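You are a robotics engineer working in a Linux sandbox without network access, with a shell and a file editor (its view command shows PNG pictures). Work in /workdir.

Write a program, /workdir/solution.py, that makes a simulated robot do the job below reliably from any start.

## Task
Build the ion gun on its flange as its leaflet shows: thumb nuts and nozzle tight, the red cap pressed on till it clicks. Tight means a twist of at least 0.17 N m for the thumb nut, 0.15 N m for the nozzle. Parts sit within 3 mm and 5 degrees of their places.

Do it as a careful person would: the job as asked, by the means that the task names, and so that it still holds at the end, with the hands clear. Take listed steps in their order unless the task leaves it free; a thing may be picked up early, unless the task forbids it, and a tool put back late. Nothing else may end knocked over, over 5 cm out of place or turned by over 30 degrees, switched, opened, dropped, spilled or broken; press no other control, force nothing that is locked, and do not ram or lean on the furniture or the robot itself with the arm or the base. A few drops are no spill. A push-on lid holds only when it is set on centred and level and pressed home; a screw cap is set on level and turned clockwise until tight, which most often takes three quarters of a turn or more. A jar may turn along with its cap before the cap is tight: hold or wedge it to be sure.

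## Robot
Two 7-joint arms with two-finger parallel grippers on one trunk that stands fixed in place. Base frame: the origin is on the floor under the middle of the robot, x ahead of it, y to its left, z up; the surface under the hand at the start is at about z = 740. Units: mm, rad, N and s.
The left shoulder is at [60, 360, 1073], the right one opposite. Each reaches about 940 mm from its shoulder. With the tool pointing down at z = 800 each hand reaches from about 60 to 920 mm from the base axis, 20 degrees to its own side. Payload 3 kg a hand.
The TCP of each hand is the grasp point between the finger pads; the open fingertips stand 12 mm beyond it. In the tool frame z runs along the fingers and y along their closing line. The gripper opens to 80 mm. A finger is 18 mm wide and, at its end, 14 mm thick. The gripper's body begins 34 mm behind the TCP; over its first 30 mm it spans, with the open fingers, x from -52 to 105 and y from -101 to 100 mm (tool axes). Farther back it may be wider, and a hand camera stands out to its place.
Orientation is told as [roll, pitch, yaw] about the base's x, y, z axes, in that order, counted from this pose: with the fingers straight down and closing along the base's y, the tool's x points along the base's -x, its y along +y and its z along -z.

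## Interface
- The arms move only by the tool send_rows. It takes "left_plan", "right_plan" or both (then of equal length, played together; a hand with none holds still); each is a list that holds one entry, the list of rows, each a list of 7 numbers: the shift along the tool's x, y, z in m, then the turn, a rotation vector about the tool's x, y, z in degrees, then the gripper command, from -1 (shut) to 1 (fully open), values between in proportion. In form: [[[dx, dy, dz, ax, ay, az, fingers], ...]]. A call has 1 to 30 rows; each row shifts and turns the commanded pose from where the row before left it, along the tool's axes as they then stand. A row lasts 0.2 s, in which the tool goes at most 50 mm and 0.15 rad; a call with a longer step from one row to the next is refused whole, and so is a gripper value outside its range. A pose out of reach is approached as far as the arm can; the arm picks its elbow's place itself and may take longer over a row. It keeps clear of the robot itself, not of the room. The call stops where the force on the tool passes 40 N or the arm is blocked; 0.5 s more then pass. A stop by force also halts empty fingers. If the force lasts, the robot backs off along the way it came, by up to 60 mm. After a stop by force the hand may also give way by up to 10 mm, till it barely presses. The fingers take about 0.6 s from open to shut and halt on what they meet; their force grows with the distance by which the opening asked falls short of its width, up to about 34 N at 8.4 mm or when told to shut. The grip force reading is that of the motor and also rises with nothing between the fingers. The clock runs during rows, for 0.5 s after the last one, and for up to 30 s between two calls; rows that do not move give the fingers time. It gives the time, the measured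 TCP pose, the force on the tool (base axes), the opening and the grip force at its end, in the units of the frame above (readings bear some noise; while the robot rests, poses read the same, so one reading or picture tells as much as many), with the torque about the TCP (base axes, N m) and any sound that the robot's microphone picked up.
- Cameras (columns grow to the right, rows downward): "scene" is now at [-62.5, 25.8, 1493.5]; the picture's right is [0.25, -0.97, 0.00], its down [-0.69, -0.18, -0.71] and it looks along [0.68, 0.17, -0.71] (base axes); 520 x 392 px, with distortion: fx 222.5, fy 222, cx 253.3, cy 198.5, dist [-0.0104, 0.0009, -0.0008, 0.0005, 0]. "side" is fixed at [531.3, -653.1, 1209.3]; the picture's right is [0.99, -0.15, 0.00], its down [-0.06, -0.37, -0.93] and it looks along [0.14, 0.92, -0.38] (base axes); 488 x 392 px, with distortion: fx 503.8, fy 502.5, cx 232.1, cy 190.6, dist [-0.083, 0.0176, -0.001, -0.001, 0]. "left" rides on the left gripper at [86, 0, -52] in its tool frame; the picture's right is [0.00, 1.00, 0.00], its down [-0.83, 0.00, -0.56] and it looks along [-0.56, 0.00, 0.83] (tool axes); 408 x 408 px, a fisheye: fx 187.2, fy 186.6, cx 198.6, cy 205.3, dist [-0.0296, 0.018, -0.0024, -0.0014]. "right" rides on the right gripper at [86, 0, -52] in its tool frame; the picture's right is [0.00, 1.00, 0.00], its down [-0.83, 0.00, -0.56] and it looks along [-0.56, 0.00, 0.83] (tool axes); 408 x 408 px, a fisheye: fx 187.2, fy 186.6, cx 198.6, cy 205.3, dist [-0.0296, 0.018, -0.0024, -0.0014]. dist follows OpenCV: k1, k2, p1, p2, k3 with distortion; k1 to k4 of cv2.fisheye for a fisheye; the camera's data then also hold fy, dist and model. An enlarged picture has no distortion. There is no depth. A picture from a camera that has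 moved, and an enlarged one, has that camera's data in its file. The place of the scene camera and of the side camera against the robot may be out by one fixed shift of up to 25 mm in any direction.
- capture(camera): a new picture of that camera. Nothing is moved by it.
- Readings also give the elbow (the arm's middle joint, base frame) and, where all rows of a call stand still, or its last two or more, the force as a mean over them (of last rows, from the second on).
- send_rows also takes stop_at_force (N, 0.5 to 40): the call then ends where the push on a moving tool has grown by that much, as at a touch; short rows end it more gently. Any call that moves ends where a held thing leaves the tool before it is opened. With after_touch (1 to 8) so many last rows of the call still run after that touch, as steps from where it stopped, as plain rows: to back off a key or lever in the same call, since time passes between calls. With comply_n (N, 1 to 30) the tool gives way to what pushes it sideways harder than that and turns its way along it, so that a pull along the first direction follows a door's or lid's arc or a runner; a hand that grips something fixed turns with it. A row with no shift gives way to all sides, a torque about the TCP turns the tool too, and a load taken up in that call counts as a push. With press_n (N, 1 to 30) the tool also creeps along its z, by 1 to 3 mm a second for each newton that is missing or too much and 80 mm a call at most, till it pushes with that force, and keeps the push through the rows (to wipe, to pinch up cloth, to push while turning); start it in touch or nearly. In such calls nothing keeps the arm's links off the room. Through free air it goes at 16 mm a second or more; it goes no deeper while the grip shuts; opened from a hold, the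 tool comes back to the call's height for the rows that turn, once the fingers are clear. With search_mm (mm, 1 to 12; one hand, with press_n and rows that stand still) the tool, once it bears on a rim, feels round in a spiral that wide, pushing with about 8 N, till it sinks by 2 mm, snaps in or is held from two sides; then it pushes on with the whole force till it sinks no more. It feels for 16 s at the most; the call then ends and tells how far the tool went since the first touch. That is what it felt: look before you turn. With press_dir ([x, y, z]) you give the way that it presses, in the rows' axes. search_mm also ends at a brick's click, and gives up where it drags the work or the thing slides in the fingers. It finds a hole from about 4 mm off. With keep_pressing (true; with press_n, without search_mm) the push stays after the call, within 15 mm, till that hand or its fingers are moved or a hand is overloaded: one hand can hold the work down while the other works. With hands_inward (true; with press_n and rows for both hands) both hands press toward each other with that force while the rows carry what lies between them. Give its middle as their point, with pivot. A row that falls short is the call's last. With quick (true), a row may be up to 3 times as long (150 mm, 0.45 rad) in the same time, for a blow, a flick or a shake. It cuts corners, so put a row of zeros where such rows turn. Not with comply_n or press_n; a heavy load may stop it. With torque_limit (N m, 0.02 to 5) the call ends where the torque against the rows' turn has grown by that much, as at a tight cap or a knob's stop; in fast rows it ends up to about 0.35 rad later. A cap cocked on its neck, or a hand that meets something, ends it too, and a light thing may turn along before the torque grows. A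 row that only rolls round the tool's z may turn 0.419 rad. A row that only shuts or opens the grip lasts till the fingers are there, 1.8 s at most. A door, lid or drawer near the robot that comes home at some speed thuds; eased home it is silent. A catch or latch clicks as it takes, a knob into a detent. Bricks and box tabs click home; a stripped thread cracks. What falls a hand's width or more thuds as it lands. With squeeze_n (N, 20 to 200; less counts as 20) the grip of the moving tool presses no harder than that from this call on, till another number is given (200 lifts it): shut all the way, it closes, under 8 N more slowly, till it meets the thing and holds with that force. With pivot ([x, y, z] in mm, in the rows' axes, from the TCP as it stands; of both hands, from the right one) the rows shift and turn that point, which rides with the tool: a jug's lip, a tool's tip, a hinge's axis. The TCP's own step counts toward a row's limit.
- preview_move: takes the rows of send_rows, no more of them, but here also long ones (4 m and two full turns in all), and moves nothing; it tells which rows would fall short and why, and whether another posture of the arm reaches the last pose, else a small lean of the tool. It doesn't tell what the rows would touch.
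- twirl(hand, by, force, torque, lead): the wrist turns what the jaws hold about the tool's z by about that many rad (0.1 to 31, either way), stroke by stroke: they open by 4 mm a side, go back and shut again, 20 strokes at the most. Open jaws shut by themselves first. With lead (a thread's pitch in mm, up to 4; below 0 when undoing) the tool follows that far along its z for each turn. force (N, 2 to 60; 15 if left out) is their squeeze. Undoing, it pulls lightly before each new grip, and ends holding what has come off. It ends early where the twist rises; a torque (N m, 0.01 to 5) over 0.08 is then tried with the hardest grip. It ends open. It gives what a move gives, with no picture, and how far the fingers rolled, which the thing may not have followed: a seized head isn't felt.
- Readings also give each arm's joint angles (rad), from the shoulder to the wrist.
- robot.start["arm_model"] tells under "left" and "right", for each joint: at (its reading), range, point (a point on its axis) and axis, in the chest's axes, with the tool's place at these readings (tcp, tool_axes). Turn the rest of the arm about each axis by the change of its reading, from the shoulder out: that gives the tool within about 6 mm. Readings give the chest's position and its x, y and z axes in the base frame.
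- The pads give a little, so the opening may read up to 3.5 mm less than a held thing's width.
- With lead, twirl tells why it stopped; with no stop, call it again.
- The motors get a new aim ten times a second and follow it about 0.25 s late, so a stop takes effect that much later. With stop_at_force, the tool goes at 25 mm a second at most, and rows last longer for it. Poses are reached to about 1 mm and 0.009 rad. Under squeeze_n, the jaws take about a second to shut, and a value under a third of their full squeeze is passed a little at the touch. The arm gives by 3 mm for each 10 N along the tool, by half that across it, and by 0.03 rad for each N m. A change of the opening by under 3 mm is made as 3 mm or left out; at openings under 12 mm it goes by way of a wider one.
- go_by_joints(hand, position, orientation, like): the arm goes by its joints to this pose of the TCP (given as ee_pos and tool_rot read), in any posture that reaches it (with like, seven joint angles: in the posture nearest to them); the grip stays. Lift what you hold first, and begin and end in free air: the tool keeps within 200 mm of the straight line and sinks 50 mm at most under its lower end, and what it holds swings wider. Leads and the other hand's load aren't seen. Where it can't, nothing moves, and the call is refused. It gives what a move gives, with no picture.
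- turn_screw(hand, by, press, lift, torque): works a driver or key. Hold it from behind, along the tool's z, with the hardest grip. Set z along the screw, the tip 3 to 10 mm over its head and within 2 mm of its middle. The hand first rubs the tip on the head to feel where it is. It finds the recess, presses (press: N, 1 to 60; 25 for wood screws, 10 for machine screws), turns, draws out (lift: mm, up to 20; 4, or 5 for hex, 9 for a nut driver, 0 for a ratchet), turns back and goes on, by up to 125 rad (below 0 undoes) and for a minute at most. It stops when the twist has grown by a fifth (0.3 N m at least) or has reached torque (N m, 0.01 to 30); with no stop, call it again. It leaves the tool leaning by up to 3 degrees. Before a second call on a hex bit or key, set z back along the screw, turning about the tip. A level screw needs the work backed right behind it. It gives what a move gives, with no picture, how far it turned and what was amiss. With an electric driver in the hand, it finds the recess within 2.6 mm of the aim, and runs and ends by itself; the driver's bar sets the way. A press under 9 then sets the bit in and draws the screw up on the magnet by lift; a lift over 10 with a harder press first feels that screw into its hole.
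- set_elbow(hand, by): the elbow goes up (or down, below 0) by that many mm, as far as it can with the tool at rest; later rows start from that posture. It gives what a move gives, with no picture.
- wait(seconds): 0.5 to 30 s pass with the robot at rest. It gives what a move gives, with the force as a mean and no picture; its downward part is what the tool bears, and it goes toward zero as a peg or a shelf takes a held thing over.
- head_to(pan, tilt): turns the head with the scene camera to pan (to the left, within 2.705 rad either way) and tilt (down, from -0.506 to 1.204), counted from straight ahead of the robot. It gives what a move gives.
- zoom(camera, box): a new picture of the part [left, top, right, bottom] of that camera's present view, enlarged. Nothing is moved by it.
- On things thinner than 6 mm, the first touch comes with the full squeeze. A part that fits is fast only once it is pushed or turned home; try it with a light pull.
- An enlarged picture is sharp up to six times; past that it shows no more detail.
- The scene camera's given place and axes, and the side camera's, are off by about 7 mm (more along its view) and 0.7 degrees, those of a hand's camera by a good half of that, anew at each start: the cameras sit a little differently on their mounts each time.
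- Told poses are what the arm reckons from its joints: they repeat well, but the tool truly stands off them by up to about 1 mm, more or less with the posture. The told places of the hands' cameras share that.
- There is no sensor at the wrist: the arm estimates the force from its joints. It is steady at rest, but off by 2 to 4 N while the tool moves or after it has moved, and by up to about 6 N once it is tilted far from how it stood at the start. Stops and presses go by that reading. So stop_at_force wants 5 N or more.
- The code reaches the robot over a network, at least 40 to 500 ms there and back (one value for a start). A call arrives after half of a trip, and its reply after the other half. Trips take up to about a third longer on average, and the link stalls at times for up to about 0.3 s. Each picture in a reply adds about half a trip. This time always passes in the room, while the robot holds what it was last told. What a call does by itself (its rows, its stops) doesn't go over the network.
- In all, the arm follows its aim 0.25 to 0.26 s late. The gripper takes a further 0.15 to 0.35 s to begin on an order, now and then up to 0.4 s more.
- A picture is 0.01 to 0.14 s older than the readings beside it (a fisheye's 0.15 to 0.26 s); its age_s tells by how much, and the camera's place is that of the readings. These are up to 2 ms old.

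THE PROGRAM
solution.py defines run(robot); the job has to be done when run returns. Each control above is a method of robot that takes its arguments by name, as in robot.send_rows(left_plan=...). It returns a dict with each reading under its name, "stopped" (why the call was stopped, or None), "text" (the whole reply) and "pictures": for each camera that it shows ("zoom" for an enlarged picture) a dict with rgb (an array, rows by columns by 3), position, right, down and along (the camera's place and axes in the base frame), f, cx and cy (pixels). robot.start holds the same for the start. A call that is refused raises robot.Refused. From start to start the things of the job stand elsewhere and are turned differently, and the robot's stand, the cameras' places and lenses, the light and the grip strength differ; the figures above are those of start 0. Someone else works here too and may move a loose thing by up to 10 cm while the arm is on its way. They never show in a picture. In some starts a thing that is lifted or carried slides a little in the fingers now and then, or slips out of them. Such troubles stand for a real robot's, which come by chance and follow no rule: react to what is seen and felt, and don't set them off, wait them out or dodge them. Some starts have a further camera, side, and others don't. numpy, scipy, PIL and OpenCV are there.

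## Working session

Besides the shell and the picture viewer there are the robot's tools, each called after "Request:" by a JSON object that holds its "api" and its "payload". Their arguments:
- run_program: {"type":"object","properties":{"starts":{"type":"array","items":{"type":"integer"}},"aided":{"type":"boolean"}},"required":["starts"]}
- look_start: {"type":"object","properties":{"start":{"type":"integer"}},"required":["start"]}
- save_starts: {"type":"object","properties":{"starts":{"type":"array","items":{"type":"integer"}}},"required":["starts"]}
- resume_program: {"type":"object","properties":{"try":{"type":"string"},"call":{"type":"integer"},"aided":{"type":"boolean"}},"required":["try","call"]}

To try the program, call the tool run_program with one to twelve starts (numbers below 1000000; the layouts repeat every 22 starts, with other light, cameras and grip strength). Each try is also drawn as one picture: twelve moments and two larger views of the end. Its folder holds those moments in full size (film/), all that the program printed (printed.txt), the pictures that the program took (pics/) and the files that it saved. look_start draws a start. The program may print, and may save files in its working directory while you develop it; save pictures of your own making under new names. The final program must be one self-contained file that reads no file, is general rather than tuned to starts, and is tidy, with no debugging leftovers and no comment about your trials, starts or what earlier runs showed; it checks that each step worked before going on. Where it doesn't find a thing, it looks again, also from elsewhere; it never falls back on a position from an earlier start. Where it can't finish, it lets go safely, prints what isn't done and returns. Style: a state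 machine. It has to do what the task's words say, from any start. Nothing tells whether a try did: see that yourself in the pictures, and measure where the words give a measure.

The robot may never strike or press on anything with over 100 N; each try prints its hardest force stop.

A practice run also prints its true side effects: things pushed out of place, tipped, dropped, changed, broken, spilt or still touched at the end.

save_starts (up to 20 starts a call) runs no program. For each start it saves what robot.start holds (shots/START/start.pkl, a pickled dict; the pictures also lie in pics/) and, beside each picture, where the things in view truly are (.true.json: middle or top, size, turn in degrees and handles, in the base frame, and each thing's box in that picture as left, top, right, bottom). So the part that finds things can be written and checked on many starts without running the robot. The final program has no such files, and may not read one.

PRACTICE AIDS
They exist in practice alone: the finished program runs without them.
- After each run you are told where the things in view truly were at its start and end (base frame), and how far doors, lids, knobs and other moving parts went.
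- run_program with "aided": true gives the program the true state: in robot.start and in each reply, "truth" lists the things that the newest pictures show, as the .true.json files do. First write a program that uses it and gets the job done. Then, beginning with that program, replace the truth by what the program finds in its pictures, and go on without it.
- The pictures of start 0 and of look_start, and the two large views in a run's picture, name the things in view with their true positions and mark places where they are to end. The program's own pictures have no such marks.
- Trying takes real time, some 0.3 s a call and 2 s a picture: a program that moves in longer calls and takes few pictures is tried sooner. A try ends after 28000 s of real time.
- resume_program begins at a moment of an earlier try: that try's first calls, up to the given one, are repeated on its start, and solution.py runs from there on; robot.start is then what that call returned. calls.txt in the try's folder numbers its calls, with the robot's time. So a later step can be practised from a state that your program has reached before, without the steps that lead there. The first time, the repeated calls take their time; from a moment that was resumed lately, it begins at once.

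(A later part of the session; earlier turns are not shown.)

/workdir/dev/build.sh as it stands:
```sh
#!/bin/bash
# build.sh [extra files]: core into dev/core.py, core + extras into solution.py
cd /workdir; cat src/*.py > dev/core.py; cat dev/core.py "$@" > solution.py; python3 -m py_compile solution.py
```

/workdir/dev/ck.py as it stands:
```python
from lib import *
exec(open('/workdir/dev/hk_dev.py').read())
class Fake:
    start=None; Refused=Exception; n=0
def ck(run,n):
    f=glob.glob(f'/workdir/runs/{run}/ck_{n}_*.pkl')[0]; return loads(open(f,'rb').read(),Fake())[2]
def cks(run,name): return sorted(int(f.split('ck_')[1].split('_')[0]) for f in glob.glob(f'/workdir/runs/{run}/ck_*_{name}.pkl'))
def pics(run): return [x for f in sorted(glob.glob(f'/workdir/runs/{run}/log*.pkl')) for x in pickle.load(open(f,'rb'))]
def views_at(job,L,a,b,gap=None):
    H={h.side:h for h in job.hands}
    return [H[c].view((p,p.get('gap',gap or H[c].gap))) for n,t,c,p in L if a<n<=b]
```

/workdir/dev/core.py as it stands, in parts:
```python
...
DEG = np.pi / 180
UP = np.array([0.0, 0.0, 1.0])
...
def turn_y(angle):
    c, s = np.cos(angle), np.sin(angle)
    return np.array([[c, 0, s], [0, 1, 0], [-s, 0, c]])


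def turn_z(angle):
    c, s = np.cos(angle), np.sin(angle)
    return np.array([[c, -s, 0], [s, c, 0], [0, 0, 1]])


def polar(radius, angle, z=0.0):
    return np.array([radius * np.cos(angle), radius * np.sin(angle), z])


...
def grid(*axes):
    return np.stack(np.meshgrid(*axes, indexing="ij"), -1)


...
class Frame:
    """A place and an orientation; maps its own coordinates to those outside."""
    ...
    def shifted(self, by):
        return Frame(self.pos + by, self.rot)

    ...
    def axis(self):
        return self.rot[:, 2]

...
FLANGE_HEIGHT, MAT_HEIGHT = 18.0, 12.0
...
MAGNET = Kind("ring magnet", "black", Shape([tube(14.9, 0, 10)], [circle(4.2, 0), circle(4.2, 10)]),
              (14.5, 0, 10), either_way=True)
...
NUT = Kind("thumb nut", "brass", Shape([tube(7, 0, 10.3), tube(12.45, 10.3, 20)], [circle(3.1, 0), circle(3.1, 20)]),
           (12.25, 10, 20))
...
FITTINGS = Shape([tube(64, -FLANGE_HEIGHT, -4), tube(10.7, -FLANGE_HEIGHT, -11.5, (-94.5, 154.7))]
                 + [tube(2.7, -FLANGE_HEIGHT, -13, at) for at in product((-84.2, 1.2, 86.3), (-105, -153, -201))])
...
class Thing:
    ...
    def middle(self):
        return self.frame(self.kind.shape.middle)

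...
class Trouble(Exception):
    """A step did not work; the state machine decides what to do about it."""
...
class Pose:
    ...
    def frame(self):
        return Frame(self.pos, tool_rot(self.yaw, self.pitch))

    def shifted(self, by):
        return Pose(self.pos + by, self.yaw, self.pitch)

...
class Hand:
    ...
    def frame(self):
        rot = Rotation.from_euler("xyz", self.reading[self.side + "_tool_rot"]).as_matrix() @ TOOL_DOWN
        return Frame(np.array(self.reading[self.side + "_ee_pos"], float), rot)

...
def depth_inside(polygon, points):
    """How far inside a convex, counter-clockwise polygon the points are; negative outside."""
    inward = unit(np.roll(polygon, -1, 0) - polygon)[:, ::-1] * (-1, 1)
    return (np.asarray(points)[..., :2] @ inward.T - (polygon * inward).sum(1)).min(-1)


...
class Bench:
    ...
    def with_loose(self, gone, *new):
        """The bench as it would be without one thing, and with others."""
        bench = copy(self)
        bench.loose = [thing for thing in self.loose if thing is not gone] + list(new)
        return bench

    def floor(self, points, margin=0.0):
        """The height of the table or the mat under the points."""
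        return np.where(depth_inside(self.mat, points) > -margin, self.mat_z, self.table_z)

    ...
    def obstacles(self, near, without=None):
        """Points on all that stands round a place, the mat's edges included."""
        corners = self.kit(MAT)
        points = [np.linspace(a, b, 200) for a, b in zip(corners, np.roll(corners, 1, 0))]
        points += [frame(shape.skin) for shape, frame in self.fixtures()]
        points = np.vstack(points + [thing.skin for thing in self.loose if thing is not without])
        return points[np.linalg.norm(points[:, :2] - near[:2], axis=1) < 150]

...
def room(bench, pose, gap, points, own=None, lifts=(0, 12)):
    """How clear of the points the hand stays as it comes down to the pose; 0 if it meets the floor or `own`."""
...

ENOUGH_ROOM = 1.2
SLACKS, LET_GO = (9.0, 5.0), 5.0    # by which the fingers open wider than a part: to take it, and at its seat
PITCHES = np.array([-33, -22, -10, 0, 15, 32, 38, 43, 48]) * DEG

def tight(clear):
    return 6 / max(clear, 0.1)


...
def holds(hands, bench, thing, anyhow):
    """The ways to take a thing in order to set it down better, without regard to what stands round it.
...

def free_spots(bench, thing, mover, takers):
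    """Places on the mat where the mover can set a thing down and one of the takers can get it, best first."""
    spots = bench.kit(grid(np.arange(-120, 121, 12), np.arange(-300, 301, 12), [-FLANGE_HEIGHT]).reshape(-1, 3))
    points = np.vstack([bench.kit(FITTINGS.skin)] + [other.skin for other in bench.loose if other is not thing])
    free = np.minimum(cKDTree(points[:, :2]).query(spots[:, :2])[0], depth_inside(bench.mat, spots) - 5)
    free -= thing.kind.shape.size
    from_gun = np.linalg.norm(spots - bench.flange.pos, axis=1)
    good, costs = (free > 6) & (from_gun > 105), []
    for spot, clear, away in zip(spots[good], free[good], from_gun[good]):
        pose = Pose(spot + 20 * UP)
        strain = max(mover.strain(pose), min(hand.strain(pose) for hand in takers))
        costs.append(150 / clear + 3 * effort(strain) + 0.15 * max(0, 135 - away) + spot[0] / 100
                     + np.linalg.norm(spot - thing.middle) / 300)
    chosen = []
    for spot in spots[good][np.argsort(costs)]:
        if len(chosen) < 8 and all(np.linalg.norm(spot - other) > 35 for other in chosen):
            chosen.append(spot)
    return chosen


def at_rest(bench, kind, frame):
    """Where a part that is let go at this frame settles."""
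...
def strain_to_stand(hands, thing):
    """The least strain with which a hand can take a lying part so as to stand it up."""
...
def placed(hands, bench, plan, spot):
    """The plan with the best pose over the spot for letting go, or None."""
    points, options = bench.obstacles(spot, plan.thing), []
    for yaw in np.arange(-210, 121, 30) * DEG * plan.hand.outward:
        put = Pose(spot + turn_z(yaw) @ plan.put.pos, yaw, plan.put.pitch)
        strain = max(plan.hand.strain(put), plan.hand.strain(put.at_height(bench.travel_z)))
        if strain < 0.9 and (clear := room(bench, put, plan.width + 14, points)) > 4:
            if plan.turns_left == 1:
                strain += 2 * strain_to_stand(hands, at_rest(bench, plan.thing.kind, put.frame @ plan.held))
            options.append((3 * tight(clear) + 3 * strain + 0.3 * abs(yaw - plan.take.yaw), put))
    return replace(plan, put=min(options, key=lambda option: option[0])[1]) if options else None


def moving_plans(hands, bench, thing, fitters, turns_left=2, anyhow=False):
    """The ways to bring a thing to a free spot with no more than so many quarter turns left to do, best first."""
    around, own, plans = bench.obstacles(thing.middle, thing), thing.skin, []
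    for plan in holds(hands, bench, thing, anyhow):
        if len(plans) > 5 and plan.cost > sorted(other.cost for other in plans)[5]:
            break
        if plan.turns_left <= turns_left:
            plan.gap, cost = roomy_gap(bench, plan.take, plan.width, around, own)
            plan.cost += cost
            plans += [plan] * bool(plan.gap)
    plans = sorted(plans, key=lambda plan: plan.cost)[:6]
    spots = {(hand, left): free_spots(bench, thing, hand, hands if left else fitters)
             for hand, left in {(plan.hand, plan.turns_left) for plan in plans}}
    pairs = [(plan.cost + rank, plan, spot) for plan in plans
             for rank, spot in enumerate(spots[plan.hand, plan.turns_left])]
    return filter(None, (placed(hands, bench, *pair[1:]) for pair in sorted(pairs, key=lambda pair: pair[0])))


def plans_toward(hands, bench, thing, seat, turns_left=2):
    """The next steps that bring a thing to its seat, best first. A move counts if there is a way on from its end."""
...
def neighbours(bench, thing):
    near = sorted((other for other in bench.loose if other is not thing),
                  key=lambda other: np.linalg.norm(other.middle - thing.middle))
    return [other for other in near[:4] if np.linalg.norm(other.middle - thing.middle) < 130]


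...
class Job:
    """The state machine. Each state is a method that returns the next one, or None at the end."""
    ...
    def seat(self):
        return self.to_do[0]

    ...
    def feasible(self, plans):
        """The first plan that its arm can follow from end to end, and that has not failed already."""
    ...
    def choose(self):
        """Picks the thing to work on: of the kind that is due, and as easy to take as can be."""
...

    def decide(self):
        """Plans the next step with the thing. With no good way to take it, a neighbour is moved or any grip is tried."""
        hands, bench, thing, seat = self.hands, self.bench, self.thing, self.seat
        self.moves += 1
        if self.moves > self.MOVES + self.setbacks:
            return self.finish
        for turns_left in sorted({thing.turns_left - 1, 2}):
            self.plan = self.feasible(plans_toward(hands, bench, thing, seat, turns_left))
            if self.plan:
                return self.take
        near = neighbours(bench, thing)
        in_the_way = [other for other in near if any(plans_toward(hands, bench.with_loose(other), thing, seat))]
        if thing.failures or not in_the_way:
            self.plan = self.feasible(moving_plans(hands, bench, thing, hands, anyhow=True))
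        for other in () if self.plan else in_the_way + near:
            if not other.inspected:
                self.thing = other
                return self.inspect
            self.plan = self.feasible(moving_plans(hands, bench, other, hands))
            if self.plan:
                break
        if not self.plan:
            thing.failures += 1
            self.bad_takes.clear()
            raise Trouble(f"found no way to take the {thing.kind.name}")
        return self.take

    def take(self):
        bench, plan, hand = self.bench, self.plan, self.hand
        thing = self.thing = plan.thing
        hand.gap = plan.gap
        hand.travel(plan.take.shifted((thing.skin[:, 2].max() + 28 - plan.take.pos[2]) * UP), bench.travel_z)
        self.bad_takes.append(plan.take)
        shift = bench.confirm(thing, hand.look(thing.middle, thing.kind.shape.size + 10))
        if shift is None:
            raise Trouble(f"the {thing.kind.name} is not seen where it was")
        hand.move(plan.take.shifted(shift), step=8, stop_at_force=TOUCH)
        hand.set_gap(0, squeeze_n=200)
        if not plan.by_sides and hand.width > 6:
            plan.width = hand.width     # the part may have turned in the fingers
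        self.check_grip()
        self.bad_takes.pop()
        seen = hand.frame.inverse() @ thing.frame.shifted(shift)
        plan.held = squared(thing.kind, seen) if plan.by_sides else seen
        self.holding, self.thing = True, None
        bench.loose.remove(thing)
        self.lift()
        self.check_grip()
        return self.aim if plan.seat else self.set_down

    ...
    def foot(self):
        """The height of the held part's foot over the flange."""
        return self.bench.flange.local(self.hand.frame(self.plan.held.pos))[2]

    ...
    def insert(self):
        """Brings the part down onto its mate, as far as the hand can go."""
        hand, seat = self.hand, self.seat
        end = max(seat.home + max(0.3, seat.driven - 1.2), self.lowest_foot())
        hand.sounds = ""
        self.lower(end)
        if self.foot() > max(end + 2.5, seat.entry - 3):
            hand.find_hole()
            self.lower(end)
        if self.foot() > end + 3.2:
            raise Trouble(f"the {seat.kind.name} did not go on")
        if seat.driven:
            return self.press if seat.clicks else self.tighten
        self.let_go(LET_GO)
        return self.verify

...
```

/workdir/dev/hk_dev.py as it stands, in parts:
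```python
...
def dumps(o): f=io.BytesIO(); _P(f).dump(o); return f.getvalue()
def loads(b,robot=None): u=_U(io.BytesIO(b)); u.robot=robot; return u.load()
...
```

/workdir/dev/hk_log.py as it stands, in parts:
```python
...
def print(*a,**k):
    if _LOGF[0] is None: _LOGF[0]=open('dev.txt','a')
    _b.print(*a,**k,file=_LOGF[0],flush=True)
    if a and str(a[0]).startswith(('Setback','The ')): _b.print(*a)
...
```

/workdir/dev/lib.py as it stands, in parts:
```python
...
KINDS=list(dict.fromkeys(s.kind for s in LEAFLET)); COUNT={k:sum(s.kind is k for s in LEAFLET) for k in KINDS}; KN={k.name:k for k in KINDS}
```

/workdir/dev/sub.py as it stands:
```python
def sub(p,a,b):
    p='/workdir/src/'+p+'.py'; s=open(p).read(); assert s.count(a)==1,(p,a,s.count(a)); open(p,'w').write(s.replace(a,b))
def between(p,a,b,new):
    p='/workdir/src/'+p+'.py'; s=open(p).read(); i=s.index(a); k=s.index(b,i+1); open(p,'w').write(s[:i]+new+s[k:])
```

```bash
cd /workdir; sed -n 110,400p src/e_bench.py
```

```text
        points = self.plane(self.mat_z)
        blue = mosaic(views, [view.ground()[1] < 0.2 for view in views], points) > 0.7
        place = np.r_[cv2.minAreaRect(patch_outline(blue, points))[0], self.flange.pos[2]]
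        frames = [Frame(place, turn_z(yaw * DEG)) for yaw in range(-180, 180, 3)]
        shifts = grid(np.arange(-20, 21), np.arange(-20, 21), (-6, 0, 6)).reshape(-1, 3)
        holes = place + np.array(HOLES)
        near = sorted(views, key=lambda view: -view.scale(place) * view.shows(holes).mean() ** 2)[:3]
        score, found = search(FLANGE, None, near, frames, shifts, 0.7)[0]
        if score < 10:
            raise Trouble("the flange was not seen")
        self.flange = self.kit = Frame(np.r_[found.pos[:2], place[2]], found.rot)

    def seated(self, seat, height=None):
        """A part's frame at its seat, or over it at this height."""
        return self.flange @ Frame(np.r_[seat.at, seat.home if height is None else height])

    def covers(self):
        return [(FLANGE, self.flange)] + [(seat.kind.shape, self.seated(seat)) for seat in self.built]

    def fixtures(self):
        return self.covers() + [(FITTINGS, self.kit)]

    def obstacles(self, near, without=None):
        """Points on all that stands round a place, the mat's edges included."""
        corners = self.kit(MAT)
        points = [np.linspace(a, b, 200) for a, b in zip(corners, np.roll(corners, 1, 0))]
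        points += [frame(shape.skin) for shape, frame in self.fixtures()]
        points = np.vstack(points + [thing.skin for thing in self.loose if thing is not without])
        return points[np.linalg.norm(points[:, :2] - near[:2], axis=1) < 150]

    def masked(self, view):
        """The view without the gun and the mat's fittings."""
        return view.without(view.silhouette([frame(hull) for shape, frame in self.fixtures() for hull in shape.hulls]))

    def off_table(self, view):
        return depth_inside(self.table, view.floor_points(self.table_z)) < 3

    def wary(self, view):
        """The view with little trust in the mat's label, and in what is seen past the table's edge."""
        depth = depth_inside(self.kit(LABEL)[:, :2], view.floor_points(self.mat_z))
        return view.without(np.where(np.abs(depth) < 1.5, 0.9, 0.7 * ((depth > 0) | self.off_table(view))))

    def seeds(self, kind, views, points):
        """The places where the views agree that there is enough of this kind's colour."""
        shape = kind.shape
        width = 56 if kind.plate else min(2 * shape.radius, max(shape.height, 1.4 * shape.radius))
        step = points[1, 0, 0] - points[0, 0, 0]
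        points, floor = points.copy(), self.floor(points)
        masses, lifts = [], np.array([shape.height / 2, min(shape.radius, 12.0)])
        for lift in lifts:
            points[..., 2] = floor + lift
            evidence = (np.maximum(view.evidence(kind.colour), 0) for view in views)
            mass = mosaic(views, evidence, points) * (depth_inside(self.table, points) > 3)
            masses.append(cv2.GaussianBlur(mass, (0, 0), 0.25 * width / step, borderType=cv2.BORDER_CONSTANT))
        points[..., 2], mass = floor + lifts[np.argmax(masses, 0)], np.max(masses, 0)
        window = np.ones((int(0.7 * width / step) * 2 + 1,) * 2, np.uint8)
        peaks = (mass >= cv2.dilate(mass, window)) & (mass > 0.3)
        return points[peaks][np.argsort(-mass[peaks])]

    def fit(self, kind, seed, views):
        """The pose near the seed in which this kind explains the views best, or None."""
        shape = kind.shape
        views, patches = best_views(shape, seed, views)
        if not views:
            return None
        offsets = np.arange(-1, 1.01, 0.1) * np.clip(0.6 * shape.size, 4, 18)
        edge = depth_inside(self.mat, seed)
        levels = [0.0] if edge < -shape.size - 5 else [MAT_HEIGHT] if edge > shape.size else [0, 4, 8, MAT_HEIGHT]
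        best = None
        for rots in orientations(kind):
            frames = [Frame(np.r_[(seed - rot @ shape.middle)[:2], self.table_z - (shape.corners @ rot[2]).min()], rot)
                      for rot in rots]
            coarse = search(shape, kind.colour, views, frames, grid(offsets, offsets, levels).reshape(-1, 3),
                            0.7 if kind.plate else np.clip(20 / shape.size, 1.35, 1.6))
            things = [self.polish(kind, frame, patches) for _, frame in coarse[:4]]
            best = max(things + [best] * bool(best), key=lambda thing: thing.score)
            if best.match > 0.85 or best.score < 0:
                break
        return best

    def polish(self, kind, frame, views):
        """Refines a pose. One that rests flat or on its side is preferred to one that leans."""
        shape = kind.shape

        def settled(start, leeway, reaches):
            def place(values, _=None):
                return nudged(start, shape.middle, values[:3], values[3:])
            found = place(refine(shape, views, place, leeway, reaches))
            score, match = judge(shape, kind.colour, views, found)
            corners = found(shape.corners)
            gap = (corners[:, 2] - self.floor(corners, -1.5)).min()
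            return Thing(kind, found, score - 4 * max(0, abs(gap) - 1.5), match)

        best = settled(frame, [3, 3, 2, 0.3, 0.3, 0.3], (2.5, 1.8, 1.2, 0.8, 0.6))
        frame = best.frame
        lean = wrap(frame.tilt, np.pi / 2)
        if abs(lean) < 15 * DEG:
            frame = nudged(frame, shape.middle, np.zeros(3), lean * unit(np.cross(frame.axis, UP)))
            frame = frame.shifted((self.floor(best.middle) - frame(shape.corners)[:, 2].min()) * UP)
            resting = settled(frame, [2, 2, 0.3, 1e-4, 1e-4, 0.3], (1.5, 1.0, 0.6))
            if resting.score > 0.93 * best.score:
                best = resting
        if kind.either_way and best.frame.axis[2] < 0:
            best.frame = Frame(best.frame((0, 0, shape.height)), best.frame.rot @ turn_y(np.pi))
        return best

    def detect(self, views, kinds, points, expected=(), others=(), doubted=()):
        """The things that the views show over a grid of points.

        Those `expected` are first tried where they were, and those `doubted` are weighed
        against what else is found; `others` are known and left out.
        """
        def worth(thing):
            near = [view for view in views if view.frames(thing.middle)]
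            return judge(thing.kind.shape, thing.kind.colour, near, thing.frame)[0] if near else 0

        def seen_again(thing):
            patches = best_views(thing.kind.shape, thing.middle, views)[1]
            return self.polish(thing.kind, thing.frame, patches) if patches else None

        def explain(thing):
            hulls = [thing.frame(hull) for hull in thing.kind.shape.hulls]
            for k, view in enumerate(views):
                mask = cv2.dilate(view.silhouette(hulls), np.ones((5, 5), np.uint8))
                views[k], seeding[k] = view.without(mask), seeding[k].without(mask)

        def take_best(trials, least_match):
            trials = [(worth(trial), trial) for trial in trials if trial and trial.match > least_match]
            for score, trial in sorted(trials, key=lambda item: -item[0]):
                inside = trial.middle + 0.6 * (trial.skin - trial.middle)
                if trial.score > 22 and worth(trial) > max(0.5 * score, 8) \
                        and not any(thing.contains(inside) for thing in things):
                    things.append(trial)
                    explain(trial)

        views, things = [self.masked(view) for view in views], []
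        seeding = [view.without(self.off_table(view)) for view in views]
        views = [self.wary(view) for view in views]
        for other in others:
            explain(other)
        hints = [seen_again(thing) for thing in [*expected, *doubted]]
        take_best(hints[:len(expected)], 0.75)
        for group in ([kind for kind in kinds if kind.plate], [kind for kind in kinds if not kind.plate]):
            trials = [self.fit(kind, seed, views) for kind in group for seed in self.seeds(kind, seeding, points)]
            take_best(trials + [hint for hint in hints if hint and hint.kind in group and hint not in things], 0.35)
        return things

    def confirm(self, thing, view):
        """The small level shift that brings a thing to where the view shows it; None if it isn't there."""
        shape, colour, views = thing.kind.shape, thing.kind.colour, [self.wary(self.masked(view))]
        covers = [(other.kind.shape, other.frame) for other in self.loose
                  if other is not thing and np.linalg.norm(other.middle - thing.middle) < 100] + [(MatTop, self.kit)]

        def settled(start, reaches):
            def place(values, _=None):
                return start.shifted(np.r_[values, 0])
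            found = place(refine(shape, views, place, [2, 2], reaches, covers))
            return judge(shape, colour, views, found, covers)[1], found.pos - thing.frame.pos

        shifts = grid(*[np.arange(-4, 4.1, 0.25)] * 2, [0]).reshape(-1, 3)
        nearby = search(shape, colour, views, [thing.frame], shifts, np.clip(40 / shape.size, 1.5, 4), covers)[0][1]
        match, shift = max(settled(thing.frame, (2, 1.2, 0.8, 0.6)), settled(nearby, (0.8, 0.6)), key=lambda fit: fit[0])
        return shift if match > 0.42 * thing.match and np.linalg.norm(shift) < 3.5 else None

    def sight_flange(self, view, covers=()):
        """Follows the flange, which can shift and turn a little between its blocks."""
        covers = self.covers()[1:] + list(covers)

        def settled(start):
            def place(values, _=None):
                return nudged(start, np.zeros(3), np.r_[values[:2], 0], values[2] * UP)
            found = place(refine(FLANGE, [view], place, [1.5, 1.5, 0.02], (1.8, 1.2, 0.8, 0.6), covers))
            return judge(FLANGE, None, [view], found, covers)[1], found

        match, found = settled(self.flange)
        if match < 0.6:
            frames = [self.flange @ Frame(np.zeros(3), turn_z(yaw * DEG)) for yaw in np.arange(-28, 28.1, 1.4)]
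            shifts = grid(*[np.arange(-4, 4.1, 0.5)] * 2, [0]).reshape(-1, 3)
            match, found = settled(search(FLANGE, None, [view], frames, shifts, 1.5, covers)[0][1])
        if match > 0.45:
            self.flange = found
        return match > 0.45

    def rise(self, seat, views):
        """How far over its seat the views show the part; None if they don't show it.

        Several views also tell by how much the arm, in its present posture, is off to the side.
        """
        shape, colour, covers = seat.kind.shape, seat.kind.colour, self.covers()
        aside = np.arange(-2.8, 2.9, 0.4) if len(views) > 1 else [0]
        shifts = grid(aside, aside, np.arange(-2, seat.entry - seat.home + 3, 0.4)).reshape(-1, 3)
        start = search(shape, colour, views, [self.seated(seat)], shifts, 2.0, covers)[0][1]

        def place(values, _=None):
            return nudged(start, np.zeros(3), values[:3], values[3] * UP)
        found = place(refine(shape, views, place, [0.3, 0.3, 2, 0.01], (1.2, 0.8, 0.6), covers))
        match = judge(shape, colour, views, found, covers)[1]
        return self.flange.local(found.pos)[2] - seat.home if match > 0.4 else None

    def is_bare(self, spot, radius, view, carried):
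        """Whether the view shows nothing but the mat and known things within the radius of the spot."""
        hulls = [thing.frame(hull) for thing in self.loose + [carried] for hull in thing.kind.shape.hulls]
        margin = np.ones((int(6 * view.scale(spot)) + 1,) * 2, np.uint8)
        unexplained = cv2.erode(self.masked(view).without(view.silhouette(hulls)).known, margin)
        near = np.linalg.norm((view.floor_points(self.mat_z) - spot)[..., :2], axis=2) < radius
        return (unexplained * near * (np.minimum(*view.ground()) > 0.25)).sum() < 60 * view.scale(spot) ** 2


def measure_held(hand, kind, held):
    """Looks at the part in the fingers, which was taken at `held`. Returns its frame in the tool's.

    One picture tells little about depth, so a part that has moved is taken to have slid downward.
    """
    shape, tool = kind.shape, hand.frame
    expected = tool @ held
    views = [hand.look(expected(shape.middle), shape.size + 9)]
    ray, closing = unit(expected(shape.middle) - views[0].frame.pos), tool.rot[:, 1]
    axes, pinched = np.stack([np.cross(closing, UP), closing, UP]), expected.local(tool((0, 0, 6)))

    def settled(start, leeway):
        def moved(values):
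            return nudged(start, pinched, values[:3] @ axes, values[3] * start.axis + values[4] * closing)

        def place(values, _=None):
            return moved(values).shifted(values[5] * ray)
        values = refine(shape, views, place, leeway, (1.5, 1.0, 0.6, 0.4))
        return *judge(shape, kind.colour, views, place(values)), moved(values)

    score, match, found = settled(expected, [0.1, 0.2, 1.0, 0.05, 0.01, 3])
    shifts = np.outer(np.arange(-10, 5, 0.25), UP)
    for swings, leeway, margin in (([0], 0.01, 1.1), (range(-24, 25, 4), 0.1, 1.25)):
        swung = [nudged(expected, pinched, np.zeros(3), angle * DEG * closing) for angle in swings]
        slid = search(shape, kind.colour, views, swung, shifts, np.clip(40 / shape.size, 1.2, 4))[0][1]
        other = settled(slid, [0.1, 0.2, 2, 0.1, leeway, 3])
        if other[0] > margin * score:
            score, match, found = other
    if match < 0.25:
        raise Trouble(f"the {kind.name} is not seen in the fingers")
    return tool.inverse() @ found


MOUNT_LEEWAY = np.array([20, 20, 10, 0.2, 6, 6, 6, 0.02, 0.02, 0.02])


def corrections(flange, values):
    """The flange and the camera's mount that ten values stand for."""
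    return Frame(flange.pos + values[:3], turn_z(values[3]) @ flange.rot), Frame(values[4:7], turn(values[7:]))


def misplaced(flange, values, view):
    """Where the flange seems to be to a view that lacks the correction of its mount."""
    flange, mount = corrections(flange, values)
    return view.frame @ mount.inverse() @ view.frame.inverse() @ flange


def calibrate(hand, bench, shots):
    """Finds how the camera sits on its mount from pictures of the flange's holes. Returns the flange's frame."""
    hand.mount = Frame(np.zeros(3))
    start, marks = bench.flange, FLANGE.points[::8]
    offsets = np.arange(-21, 21.1, 0.7)
    views, sightings = [], []
    for view in map(hand.view, shots):
        frames = [Frame(start.pos + nearer * unit(view.frame.pos - start.pos), turn_z(yaw * DEG) @ start.rot)
                  for yaw in (-3, 0, 3) for nearer in range(-24, 25, 6)]
        _, rough = search(FLANGE, None, [view], frames, grid(offsets, offsets, [0.0]).reshape(-1, 3), 1.0)[0]

        def free(values, _=None):
            return nudged(rough, np.zeros(3), values[:3], values[3:])
        seen = free(refine(FLANGE, [view], free, [5, 5, 5, 0.01, 0.01, 0.05], (2.5, 2, 1.2, 0.8)))
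        if judge(FLANGE, None, [view], seen)[1] > 0.5:
            views.append(view)
            sightings.append(view.project(seen(marks)))
    if len(views) < 4:
        raise Trouble(f"the {hand.side} camera did not see the flange well")

    def misses(values):
        return np.concatenate([(view.project(misplaced(start, values, view)(marks)) - uv).ravel()
                               for view, uv in zip(views, sightings)] + [values / MOUNT_LEEWAY])
    first = least_squares(misses, 0 * MOUNT_LEEWAY, x_scale=MOUNT_LEEWAY, loss="soft_l1").x
    values = first + refine(FLANGE, views, lambda more, view: misplaced(start, first + more, view), MOUNT_LEEWAY,
                            (1.2, 0.8, 0.6))
    if np.median([judge(FLANGE, None, [view], misplaced(start, values, view))[1] for view in views]) < 0.5:
        raise Trouble(f"the {hand.side} camera's pictures of the flange do not agree")
    flange, hand.mount = corrections(start, values)
    return flange
```

```bash
cd /workdir; n=$(grep -n "Fitted: nozzle" runs/026_start35/dev.txt | tail -1 | cut -d: -f1); tail -n +$n runs/026_start35/dev.txt | cut -c1-420 | grep -v "bare\|confirm" | head -70; echo ------; grep -n -B12 -A8 "fell short" runs/026_start29/dev.txt | cut -c1-200
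```

```text
Fitted: nozzle
[962 t1505 r] inspect cpu 150 wall 4107 
    saw red cap [580.6  97.7 748. ] tilt 0 sc 98 m 0.88
[971 t1514 r] decide cpu 151 wall 4119 
    plan right red cap take y180 p45 gap 22.3 put [675.  53. 795.] y177 p45 FIT held [-10.41  -0.    16.95]
[972 t1514 r] take cpu 155 wall 4129 
[979 t1533 r] aim cpu 156 wall 4145 
    flange True [-1.11  0.94  0.  ] -1.32
    held [ 2.24 -0.04 -2.26] [ 0.2  -0.03 -0.2 ] w 12.4
[986 t1543 r] insert cpu 156 wall 4165 
    lower to 5.3: foot 9.4 off [ 0.25 -0.29] F [-2.  -3.5  6.3]
Setback: the red cap did not go on
[987 t1544 r] recover cpu 156 wall 4175 foot 9.4 F [-2.  -3.5  6.3]
[989 t1548 r] aim cpu 156 wall 4186 
    flange True [-0.97  0.63  0.  ] -1.32
    held [-0.51 -0.08  0.52] [ 0.16 -0.06 -0.16] w 12.4
[996 t1557 r] insert cpu 156 wall 4204 
    lower to 5.3: foot 8.7 off [0.23 0.12] F [-2.3 -4.4  8.4]
Setback: the red cap did not go on
[997 t1559 r] recover cpu 156 wall 4213 foot 8.7 F [-2.3 -4.4  8.4]
[999 t1562 r] set_down cpu 156 wall 4223 
[1006 t1572 r] inspect cpu 156 wall 4240 
    saw red cap [580.7  98.5 747.8] tilt 0 sc 94 m 0.86
[1015 t1582 r] decide cpu 157 wall 4253 
    plan right red cap take y180 p45 gap 22.3 put [675.  53. 795.] y177 p45 FIT held [-10.41  -0.    16.95]
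[1016 t1582 r] take cpu 161 wall 4262 
[1023 t1599 r] aim cpu 161 wall 4279 
    flange True [-0.82  0.76  0.  ] -1.32
    held [-0.33  0.01  0.37] [ 0.    0.13 -0.  ] w 12.4
[1030 t1609 r] insert cpu 161 wall 4299 
    lower to 5.3: foot 5.8 off [-0.59 -0.03] F [-2.  -3.2  2.2]
[1031 t1611 r] press cpu 161 wall 4307 foot 5.8 F [-2.  -3.2  2.2]
    push [674.9  53.3 795.7] [-3.8 -3.6  6.2] 
    push [674.9  53.3 795.6] [-4.8 -4.3  9.8] 
    push [674.8  53.3 795.5] [-3.  -3.7 11.1] 
    push [674.7  53.4 795.4] [-3.4 -4.2 12.8] 
    push [674.7  53.4 795.4] [-3.7 -4.6 14.7] 
    SOUND heard snap
    push [674.6  52.9 794. ] [-3.6 -5.6 14.3] snap
[1041 t1625 r] verify cpu 161 wall 4390 
    rise 7.659972059605128
    rise 0.10074973454504299
Fitted: red cap
[1051 t1635 r] finish cpu 162 wall 4404 
The ion gun is built.
------
239-    flange True [ 0.15 -0.34  0.  ] -0.36
240-    held [-0.01 -0.19  0.29] [-0.   -0.28  0.37] w 12.6
241-[619 t758 l] insert cpu 121 wall 1618 
242-    lower to 45.1: foot 45.4 off [ 0.38 -0.03] F [0.7 1.1 1.6]
243-[623 t765 l] verify cpu 121 wall 1633 
244-    rise 0.6713708687742113
245-Fitted: short spacer
246-[624 t765 l] inspect cpu 121 wall 1634 
247-    saw short spacer [ 851.1 -213.2  746.7] tilt 0 sc 88 m 0.91
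248-[635 t777 r] decide cpu 122 wall 1652 
249-    plan right short spacer take y152 p15 gap 22.4 put [ 653. -143.  767.] y150 p15 left 0 held [-3.16 -0.   14.81]
250-[636 t777 r] take cpu 123 wall 1656 
251:Setback: the right hand was stopped: it fell short
252-[638 t782 r] recover cpu 123 wall 1659 
253-[639 t783 r] inspect cpu 123 wall 1661 
254-    saw short spacer [ 850.8 -213.6  746.8] tilt 0 sc 89 m 0.92
255-[648 t791 r] decide cpu 124 wall 1675 
256-    plan right short spacer take y152 p15 gap 22.4 put [ 653. -143.  767.] y150 p15 left 0 held [-3.13 -0.   14.67]
257-[649 t791 r] take cpu 125 wall 1679 
258-    confirm [-0.07 -0.06  0.  ]
259-[656 t805 r] set_down cpu 125 wall 1700 
```

```bash
cd /workdir; for s in 28 29 31 32 34 37 40 41; do echo "== $s"; n=$(grep -n "Fitted: nozzle" runs/026_start$s/dev.txt | tail -1 | cut -d: -f1); tail -n +$n runs/026_start$s/dev.txt | cut -c1-150 | grep  "FIT\|held \[\|lower\|push\|SOUND\|rise" | grep -v "left [012]" | tail -14; done
```

```text
== 28
    plan right red cap take y180 p45 gap 22.3 put [664.  16. 793.] y174 p45 FIT held [-9.   -0.   15.54]
    held [-0.12 -0.01  0.13] [ 0.01  0.02 -0.01] w 12.4
    lower to 5.3: foot 6.7 off [-0.06  0.51] F [-0.9 -2.1  1.2]
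    push [664.   16.7 794.2] [-2.8 -2.6  9.3] 
    push [664.   16.8 794.1] [-4.2 -4.8 11.8] 
    push [663.9  16.8 794. ] [-1.5 -2.5 13.2] 
    push [663.9  16.8 794. ] [-1.8 -2.6 15.2] 
    SOUND heard snap
    push [663.8  16.2 792.5] [-2.3 -3.4 15.4] snap
    rise 8.712627906834193
    rise 0.09018601673028304
== 29
    plan left red cap take y-180 p45 gap 22.3 put [644. 109. 792.] y-179 p45 FIT held [-9.    0.   15.54]
    held [ 0.09  0.   -0.11] [ 0.   -0.01 -0.  ] w 12.3
    lower to 5.3: foot 6.8 off [-0.82 -0.3 ] F [-0.2 -0.6  1.6]
    push [644.8 108.7 793.4] [-0.6  0.1  7.6] 
    push [645.  108.7 793.3] [-1.3  0.7 12.5] 
    push [644.8 108.7 793.2] [ 0.2  0.8 14.7] 
    push [645.  108.8 793.2] [-0.6 -0.6 17. ] 
    SOUND heard snap
    push [644.8 109.2 792.2] [-0.1 -0.3 17.3] snap
    rise 8.858170650358597
    rise 0.6971133060386574
== 31
    plan left red cap take y0 p-30 gap 22.3 put [713.  64. 792.] y-0 p-30 FIT held [ 7.4  -0.   15.81]
    held [-0.17 -0.12 -0.29] [-0.38 -0.01 -0.65] w 12.5
    SOUND heard snap
    lower to 5.3: foot 5.5 off [-0.07 -0.34] F [2.  0.6 4. ]
    rise -0.7388026074490917
== 32
    plan right red cap take y0 p-30 gap 22.3 put [654. -25. 792.] y-8 p-30 FIT held [ 7.4   0.   15.81]
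    held [ 0.18 -0.13  0.29] [-0.37  0.13 -0.65] w 12.8
    SOUND heard snap
    lower to 5.3: foot 4.9 off [-1.17 -0.32] F [ 0.1 -2.1  0.1]
    rise -0.28438173150289003
== 34
    plan left red cap take y-75 p-30 gap 22.3 put [691.  96. 793.] y-7 p-30 FIT held [ 7.4  -0.   15.81]
    held [-0.    0.12 -0.01] [0.27 0.02 0.46] w 12.7
    lower to 5.3: foot 6.0 off [ 0.08 -0.3 ] F [2.1 0.3 2.7]
    push [690.6  95.7 793.5] [ 1.4 -0.6  8.2] 
    push [690.5  95.6 793.5] [ 2.4  0.1 10.2] 
    push [690.9  95.3 793.4] [ 1.   0.3 11.9] 
    push [690.8  95.4 793.3] [ 1.6  0.  15.5] 
    SOUND heard snap
    push [690.8  95.6 792.3] [ 2.1  1.9 15.3] snap
    rise -0.04253786235438195
== 37
    plan left red cap take y-180 p45 gap 22.3 put [657. 120. 794.] y-175 p45 FIT held [-10.41  -0.    16.95]
    held [ 0.62 -0.17 -0.72] [ 0.23 -0.13 -0.23] w 12.3
    lower to 5.3: foot 7.4 off [-0.11 -0.34] F [-3.4  0.5  1.9]
    push [656.6 120.1 795.6] [-5.2  2.   8.8] 
    push [656.6 120.2 795.5] [-4.6  0.8 10.8] 
    push [656.6 120.2 795.4] [-5.5  1.3 15.2] 
    SOUND heard snap
    push [656.3 120.1 794.6] [-5.7  0.2 16.7] snap
    rise 3.8466665470805292
    rise 0.45514340190516034
== 40
    push [686.4  88.2 792.6] [-1.  -1.  11.1] 
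    push [686.3  88.  792.5] [-3.4 -0.1 13.2] 
    push [686.3  88.1 792.5] [-3.6 -1.  15. ] 
    push [686.3  88.  792.5] [-1.7 -1.2 16.1] 
    push [686.4  88.  792.3] [-4.5 -0.3 18.1] 
    rise 1.0435693824517767
[1176 t1665 l] push_home cpu 199 wall 4444 
    push [684.6  89.1 806.1] [-1.9 -1.2  6.4] 
    push [684.8  89.  805.9] [-2.1 -0.9  8.4] 
    push [684.4  89.3 805.8] [-1.8 -1.9 10.3] 
    push [684.7  89.5 805.8] [-2.4 -2.1 12. ] 
    SOUND heard snap
    push [684.8  89.3 804.8] [-3.  -2.5 14.9] snap
    rise 0.28229348253375885
== 41
    plan left red cap take y-180 p45 gap 22.3 put [660. 129. 791.] y-180 p45 FIT held [-9.    0.   15.54]
    held [ 0.44 -0.13 -0.53] [ 0.19 -0.05 -0.19] w 12.8
    lower to 5.3: foot 7.2 off [ 0.16 -0.51] F [-0.9 -1.1  4. ]
    push [660.  127.2 792.9] [-1.7 -1.8 12.1] 
    push [660.  127.2 792.8] [-2.  -1.9 14.3] 
    SOUND heard snap
    push [659.6 127.5 791.8] [-3.  -0.2 16.1] snap
    rise 4.73719643925233
    rise 0.3544783180585682
```

```bash
cd /workdir/dev; cat sub.py; cat > t_sim.py <<'E'
# planner-only simulation: real layouts, with some things moved / knocked over
from ck import *
import builtins
RUNS=sorted(r.split('/')[-1] for p in ('023','025','026') for r in glob.glob(f'/workdir/runs/{p}_start*'))
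seed=int(sys.argv[1]); t00=time.time()
Hand.route=lambda s,*a:[1]; Job.use=lambda s,h:setattr(s,'hand',h)
def drop(b,rng,t,p,tilt,heading):
    kind=t.kind; rot=turn_z(heading)@turn_y(tilt*DEG)
    f=Frame(np.r_[p[:2],0]-rot@kind.shape.middle,rot); fl=b.floor(f(kind.shape.corners))
    if np.ptp(fl) or not 500<p[0]<890: return None
    f=f.shifted((fl[0]-f(kind.shape.corners)[:,2].min())*UP); n=Thing(kind,f,match=1.,inspected=True)
    pts=np.vstack([b.kit(FITTINGS.skin)]+[o.skin for o in b.loose if o is not t])
    return n if cKDTree(pts).query(n.skin)[0].min()>2 else None
while time.time()-t00<float(sys.argv[2]):
    rng=np.random.default_rng(seed); run=RUNS[seed%len(RUNS)]
    j=ck(run,cks(run,'decide')[0]); b=j.bench; j.thing=None
    b.loose=[t for k in KINDS for t in sorted((t for t in b.loose if t.kind is k),key=lambda t:-t.match)[:COUNT[k]]]
    for k,t in enumerate(b.loose):
        t.inspected=True
        if rng.random()<0.25:
            for _ in range(10):
                kind=t.kind
                tilt=0 if kind.plate or kind is MAGNET else rng.choice([0,64 if kind is NUT else 90,180*(not kind.either_way)])
                n=drop(b,rng,t,t.middle+polar(rng.uniform(0,100),rng.uniform(0,7)),tilt,rng.uniform(0,7))
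                if n: b.loose[k]=n; break
    log='';t0=time.process_time(); tot=0
    while j.to_do:
        st=j.choose()
        if st==j.search: b.built.append(j.seat); continue
        if not log: log=f'{j.thing.kind.name} {j.thing.middle.round()} t{j.thing.frame.tilt/DEG:.0f}: '
        snap=dumps(j)
        try: st=j.decide()
        except Trouble: st=None
        if st!=j.take:
            open(f'/tmp/stuck_{seed}_{len(b.built)}.pkl','wb').write(snap)
            print(seed,run,'STUCK',log,flush=True); log=''; b.loose.remove(next(t for t in [j.thing]+b.loose if t.kind is j.seat.kind)); b.built.append(j.seat); j.moves=0; continue
        p=j.plan; t=p.thing
        if p.seat:
            if j.moves>3 or time.process_time()-t0>25: print(seed,run,'  ',log,round(time.process_time()-t0),flush=True)
            log=''; t0=time.process_time(); b.loose.remove(t); b.built.append(j.seat); j.moves=0; continue
        m=at_rest(b,t.kind,p.put.frame@p.held); tilt=round(m.frame.tilt/DEG); rough=abs(p.take.pitch-p.put.pitch)>0.5
        if t.kind is NUT and tilt==90: tilt=64
        n=drop(b,rng,t,m.middle+rng.normal(0,4 if rough else .5,3),tilt,np.arctan2(m.frame.axis[1],m.frame.axis[0])+rng.normal(0,.15) if 0<tilt<180 else m.frame.heading) or replace(m,inspected=True,match=1.)
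        n.turns_left,n.failures=p.turns_left,t.failures; b.loose.remove(t); b.loose.append(n); j.thing=n; tot+=1
        log+=f'{t.kind.name[:4] if t.kind is not j.seat.kind else ""} {p.hand.side[0]}{"" if p.by_sides else "E"} p{p.take.pitch/DEG:.0f}>{p.put.pitch/DEG:.0f} t{tilt} @{n.middle[0]:.0f},{n.middle[1]:.0f}|'
    print(seed,run,'done',tot,round(time.time()-t00),flush=True); seed+=2
E
export OMP_NUM_THREADS=1 OPENBLAS_NUM_THREADS=1; (timeout 560 python3 t_sim.py 0 480 > /tmp/s0.txt 2>&1 &) ; timeout 560 python3 t_sim.py 1 480 > /tmp/s1.txt 2>&1; sleep 5; cat /tmp/s0.txt /tmp/s1.txt | cut -c1-330
```

```text
def sub(p,a,b):
    p='/workdir/src/'+p+'.py'; s=open(p).read(); assert s.count(a)==1,(p,a,s.count(a)); open(p,'w').write(s.replace(a,b))
def between(p,a,b,new):
    p='/workdir/src/'+p+'.py'; s=open(p).read(); i=s.index(a); k=s.index(b,i+1); open(p,'w').write(s[:i]+new+s[k:])
0 023_start14    aperture insert [713. 388. 751.] t169:  lE p0>0 t180 @689,273| l p48>-33 t90 @691,275| l p48>-33 t0 @687,271| 7
0 023_start14 done 12 42
2 023_start16    aperture insert [839. 388. 747.] t180:  l p48>-33 t90 @683,326|nozz l p0>0 t0 @759,214| l p48>-33 t0 @706,277| 34
2 023_start16 done 11 122
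4 023_start18 done 10 154
6 023_start5 done 11 194
8 023_start8 done 11 220
10 025_start0 done 6 243
12 025_start11 done 15 281
14 025_start19 done 10 315
16 025_start3 done 16 361
18 025_start5 done 10 391
20 026_start28 done 8 412
22 026_start31 done 11 457
24 026_start34 done 10 487
1 023_start15    red cap [563.  69. 747.] t90:  lE p0>0 t90 @696,316| l p0>0 t90 @695,315| l p0>0 t90 @696,315| l p43>-33 t0 @694,315| 16
1 023_start15 done 15 47
3 023_start17    red cap [647. -92. 758.] t180:  l p-33>48 t90 @752,205| l p0>0 t90 @725,232| l p48>-33 t0 @740,228| 17
3 023_start17 done 11 85
5 023_start4 done 9 114
7 023_start6 done 7 143
9 023_start9 done 8 179
11 025_start1 STUCK medium spacer [889.  -5. 747.] t0: thum r p-22>-22 t0 @736,-132|
11 025_start1 done 10 217
13 025_start14 done 9 247
15 025_start2 done 14 278
17 025_start4 done 9 305
19 025_start8 done 10 331
21 026_start29 done 15 369
23 026_start32 done 7 392
25 026_start35 done 7 445
27 026_start38 done 14 494
```

```bash
cd /workdir/dev; cat > t_stuck.py <<'E'
from ck import *
j=loads(open(sys.argv[1],'rb').read(),Fake()); b=j.bench; t=j.thing; H=j.hands; seat=j.seat
print('flange',b.flange.pos,b.flange.heading/DEG,'thing',t.kind.name,t.middle,t.frame.axis,'edge',depth_inside(b.mat,t.middle),[np.linalg.norm(t.middle-h.shoulder) for h in H])
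print([(x.kind.name,(x.middle-t.middle).round(),round(x.frame.tilt/DEG)) for x in neighbours(b,t)])
for anyhow in (False,True):
    hs=holds(H,b,t,anyhow); own=t.skin
    for name,bb in (('all',b),('alone',b.with_loose(None))):
        if name=='alone': bb.loose=[t]
        around=bb.obstacles(t.middle,t)
        rooms=[room(bb,q.take,q.width+5,around,own) for q in hs[:1500]]
        k=np.argsort(rooms)[::-1][:3]
        print(anyhow,name,len(hs),[(hs[i].hand.side,round(hs[i].take.yaw/DEG),round(hs[i].take.pitch/DEG),hs[i].turns_left,round(rooms[i],1)) for i in k])
E
python3 t_stuck.py /tmp/stuck_11_*.pkl
```

```text
flange [699.56 118.41 769.39] 5.564072808980002 thing medium spacer [889.35  -4.78 747.39] [0. 0. 1.] edge -42.45183140228232 [np.float64(962.8396935798819), np.float64(959.3336691069293)]
[]
False all 0 []
False alone 0 []
True all 1 [('right', 201, 48, 1, 0.0)]
True alone 1 [('right', 201, 48, 1, 0.0)]
```

```bash
cd /workdir/dev; cat > /tmp/e1.py <<'E'
import sys; sys.path.insert(0,'/workdir/dev')
from sub import *
sub('f_plan','''def free_spots(bench, thing, mover, takers):
    """Places on the mat where the mover can set a thing down and one of the takers can get it, best first."""
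    spots = bench.kit(grid(np.arange(-120, 121, 12), np.arange(-300, 301, 12), [-FLANGE_HEIGHT]).reshape(-1, 3))
''','''def free_spots(bench, thing, mover, takers, away_from):
    """Places on the mat where the mover can set a thing down and one of the takers can get it, best first."""
    spots = bench.kit(grid(np.arange(-120, 121, 12), np.arange(-300, 301, 12), [-FLANGE_HEIGHT]).reshape(-1, 3))
    if away_from:
        spots = spots[np.linalg.norm(spots - away_from.middle, axis=1) > NEARBY + 10]
''')
sub('f_plan','''            if plan.turns_left == 1:
                strain += 2 * strain_to_stand(hands, at_rest(bench, plan.thing.kind, put.frame @ plan.held))
            options.append((3 * tight(clear) + 3 * strain + 0.3 * abs(yaw - plan.take.yaw), put))
''','''            settled = at_rest(bench, plan.thing.kind, put.frame @ plan.held)
            onward = strain_to_stand(hands, settled) if plan.turns_left == 1 else 0
            if onward < 1:
                options.append((3 * tight(clear) + 3 * strain + 6 * onward + 0.3 * abs(yaw - plan.take.yaw), put))
''')
sub('f_plan','def moving_plans(hands, bench, thing, fitters, turns_left=2, anyhow=False):','def moving_plans(hands, bench, thing, fitters, turns_left=2, anyhow=False, away_from=None):')
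sub('f_plan','free_spots(bench, thing, hand, hands if left else fitters)','free_spots(bench, thing, hand, hands if left else fitters, away_from)')
sub('f_plan','np.linalg.norm(other.middle - thing.middle) < 130]','np.linalg.norm(other.middle - thing.middle) < NEARBY]')
sub('f_plan','ENOUGH_ROOM = 1.2\n','ENOUGH_ROOM = 1.2\nNEARBY = 130.0                      # a thing within this distance of another may be in the hand\'s way\n')
between('g_job','    def decide(self):','    def take(self):','''    def decide(self):
        """Plans the next step with the thing. With no good way to take it, it or a neighbour is moved elsewhere."""
        hands, bench, thing, seat = self.hands, self.bench, self.thing, self.seat
        self.moves += 1
        if self.moves > self.MOVES + self.setbacks:
            return self.finish
        for turns_left in sorted({thing.turns_left - 1, 2}):
            self.plan = self.feasible(plans_toward(hands, bench, thing, seat, turns_left))
            if self.plan:
                return self.take
        near = neighbours(bench, thing)
        in_the_way = [other for other in near if any(plans_toward(hands, bench.with_loose(other), thing, seat))]
        movable = dict.fromkeys([thing] * bool(thing.failures) + in_the_way + [thing] + near)
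        for other, anyhow in product(movable, (False, True)):
            if not other.inspected:
                self.thing = other
                return self.inspect
            self.plan = self.feasible(moving_plans(hands, bench, other, hands, anyhow=anyhow, away_from=thing))
            if self.plan:
                return self.take
        thing.failures += 1
        self.bad_takes.clear()
        raise Trouble(f"found no way to take the {thing.kind.name}")

''')
sub('g_job','if self.foot() > end + 3.2:','if self.foot() > end + (4.5 if seat.clicks else 3.2):')
E
python3 /tmp/e1.py && ./build.sh dev/hk_dev.py dev/hk_log.py
sed -i 's/if np.ptp(fl) or not 500<p\[0\]<890: return None/if np.ptp(fl) or not 500<p[0]<890 or min(np.linalg.norm(p-h.shoulder) for h in j.hands)>940: return None/' t_sim.py
cat > /tmp/d3.py <<'E'
import sys; sys.path.insert(0,'/workdir/dev')
from ck import *
Hand.route=lambda s,*a:[1]; Job.use=lambda s,h:setattr(s,'hand',h)
for n in (943,968):
    j=ck('026_start38',n); b=j.bench
    for t in b.loose: t.inspected=True
    for k in range(8):
        t0=time.process_time(); j.choose(); j.decide(); p=j.plan
        print(n,p.thing.kind.name,p.hand.side,p.by_sides,round(p.take.yaw/DEG),round(p.take.pitch/DEG),p.put.pos.round(),round(p.put.yaw/DEG),round(p.put.pitch/DEG),p.turns_left,bool(p.seat),round(time.process_time()-t0))
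        if p.seat: break
        m=replace(at_rest(b,p.thing.kind,p.put.frame@p.held),inspected=True,turns_left=p.turns_left); b.loose.remove(p.thing); b.loose.append(m); j.thing=m
E
python3 /tmp/d3.py
```

```text
943 aperture insert left True -171 48 [764. 270. 772.] -90 -33 1 False 7
943 aperture insert left True -90 48 [769. 230. 772.] -60 -33 0 False 1
943 aperture insert left True -135 0 [736.  44. 856.] -128 0 0 True 1
968 aperture insert left True 99 48 [764. 271. 772.] -90 -33 1 False 36
968 aperture insert left True -90 48 [769. 230. 772.] -60 -33 0 False 1
968 aperture insert left True 0 0 [742.  47. 856.] -8 0 0 True 1
```

```bash
cd /workdir/dev; rm -f /tmp/stuck_*; export OMP_NUM_THREADS=1 OPENBLAS_NUM_THREADS=1; (python3 t_sim.py 100 2000 > /tmp/s0.txt 2>&1 &) ; python3 t_sim.py 101 2000 > /tmp/s1.txt 2>&1; sleep 60
```

```text
Still running in the background as job /tmp/bash_jobs.1000/3da1943b9c5c (pid 7102).
```

```bash
grep -c done /tmp/s0.txt /tmp/s1.txt; cat /tmp/s0.txt /tmp/s1.txt | grep -v " done " | cut -c1-300
```

```text
/tmp/s0.txt:28
/tmp/s1.txt:34
116 026_start37    short spacer [ 711. -197.  747.] t90:  rE p0>0 t90 @687,-59| r p0>0 t90 @686,-59| l p48>-33 t0 @620,359| 7
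120 023_start14    cathode [653. 140. 761.] t90:  lE p-22>-22 t90 @701,273| l p48>-33 t0 @662,211| 49
120 023_start14    aperture insert [713. 388. 751.] t169:  lE p0>0 t180 @715,237| l p48>-33 t90 @707,265| l p48>-33 t0 @698,262| 9
122 023_start16    aperture insert [839. 388. 747.] t180:  l p48>-33 t90 @759,183|nozz l p0>0 t0 @685,307| l p0>0 t90 @678,-79| l p48>-33 t0 @751,204| 47
134 025_start19    red cap [600. 194. 759.] t180:  l p-33>48 t90 @719,318| l p0>0 t90 @716,319| l p43>-33 t0 @712,320| 14
107 025_start4    red cap [526.  78. 748.] t180:  l p48>-33 t90 @727,254| l p0>0 t90 @693,282| l p48>-33 t0 @704,276| 17
119 026_start41    medium spacer [685. 312. 758.] t90:  l p0>0 t90 @681,260| l p0>0 t90 @681,258| l p48>-33 t0 @681,262| 11
```

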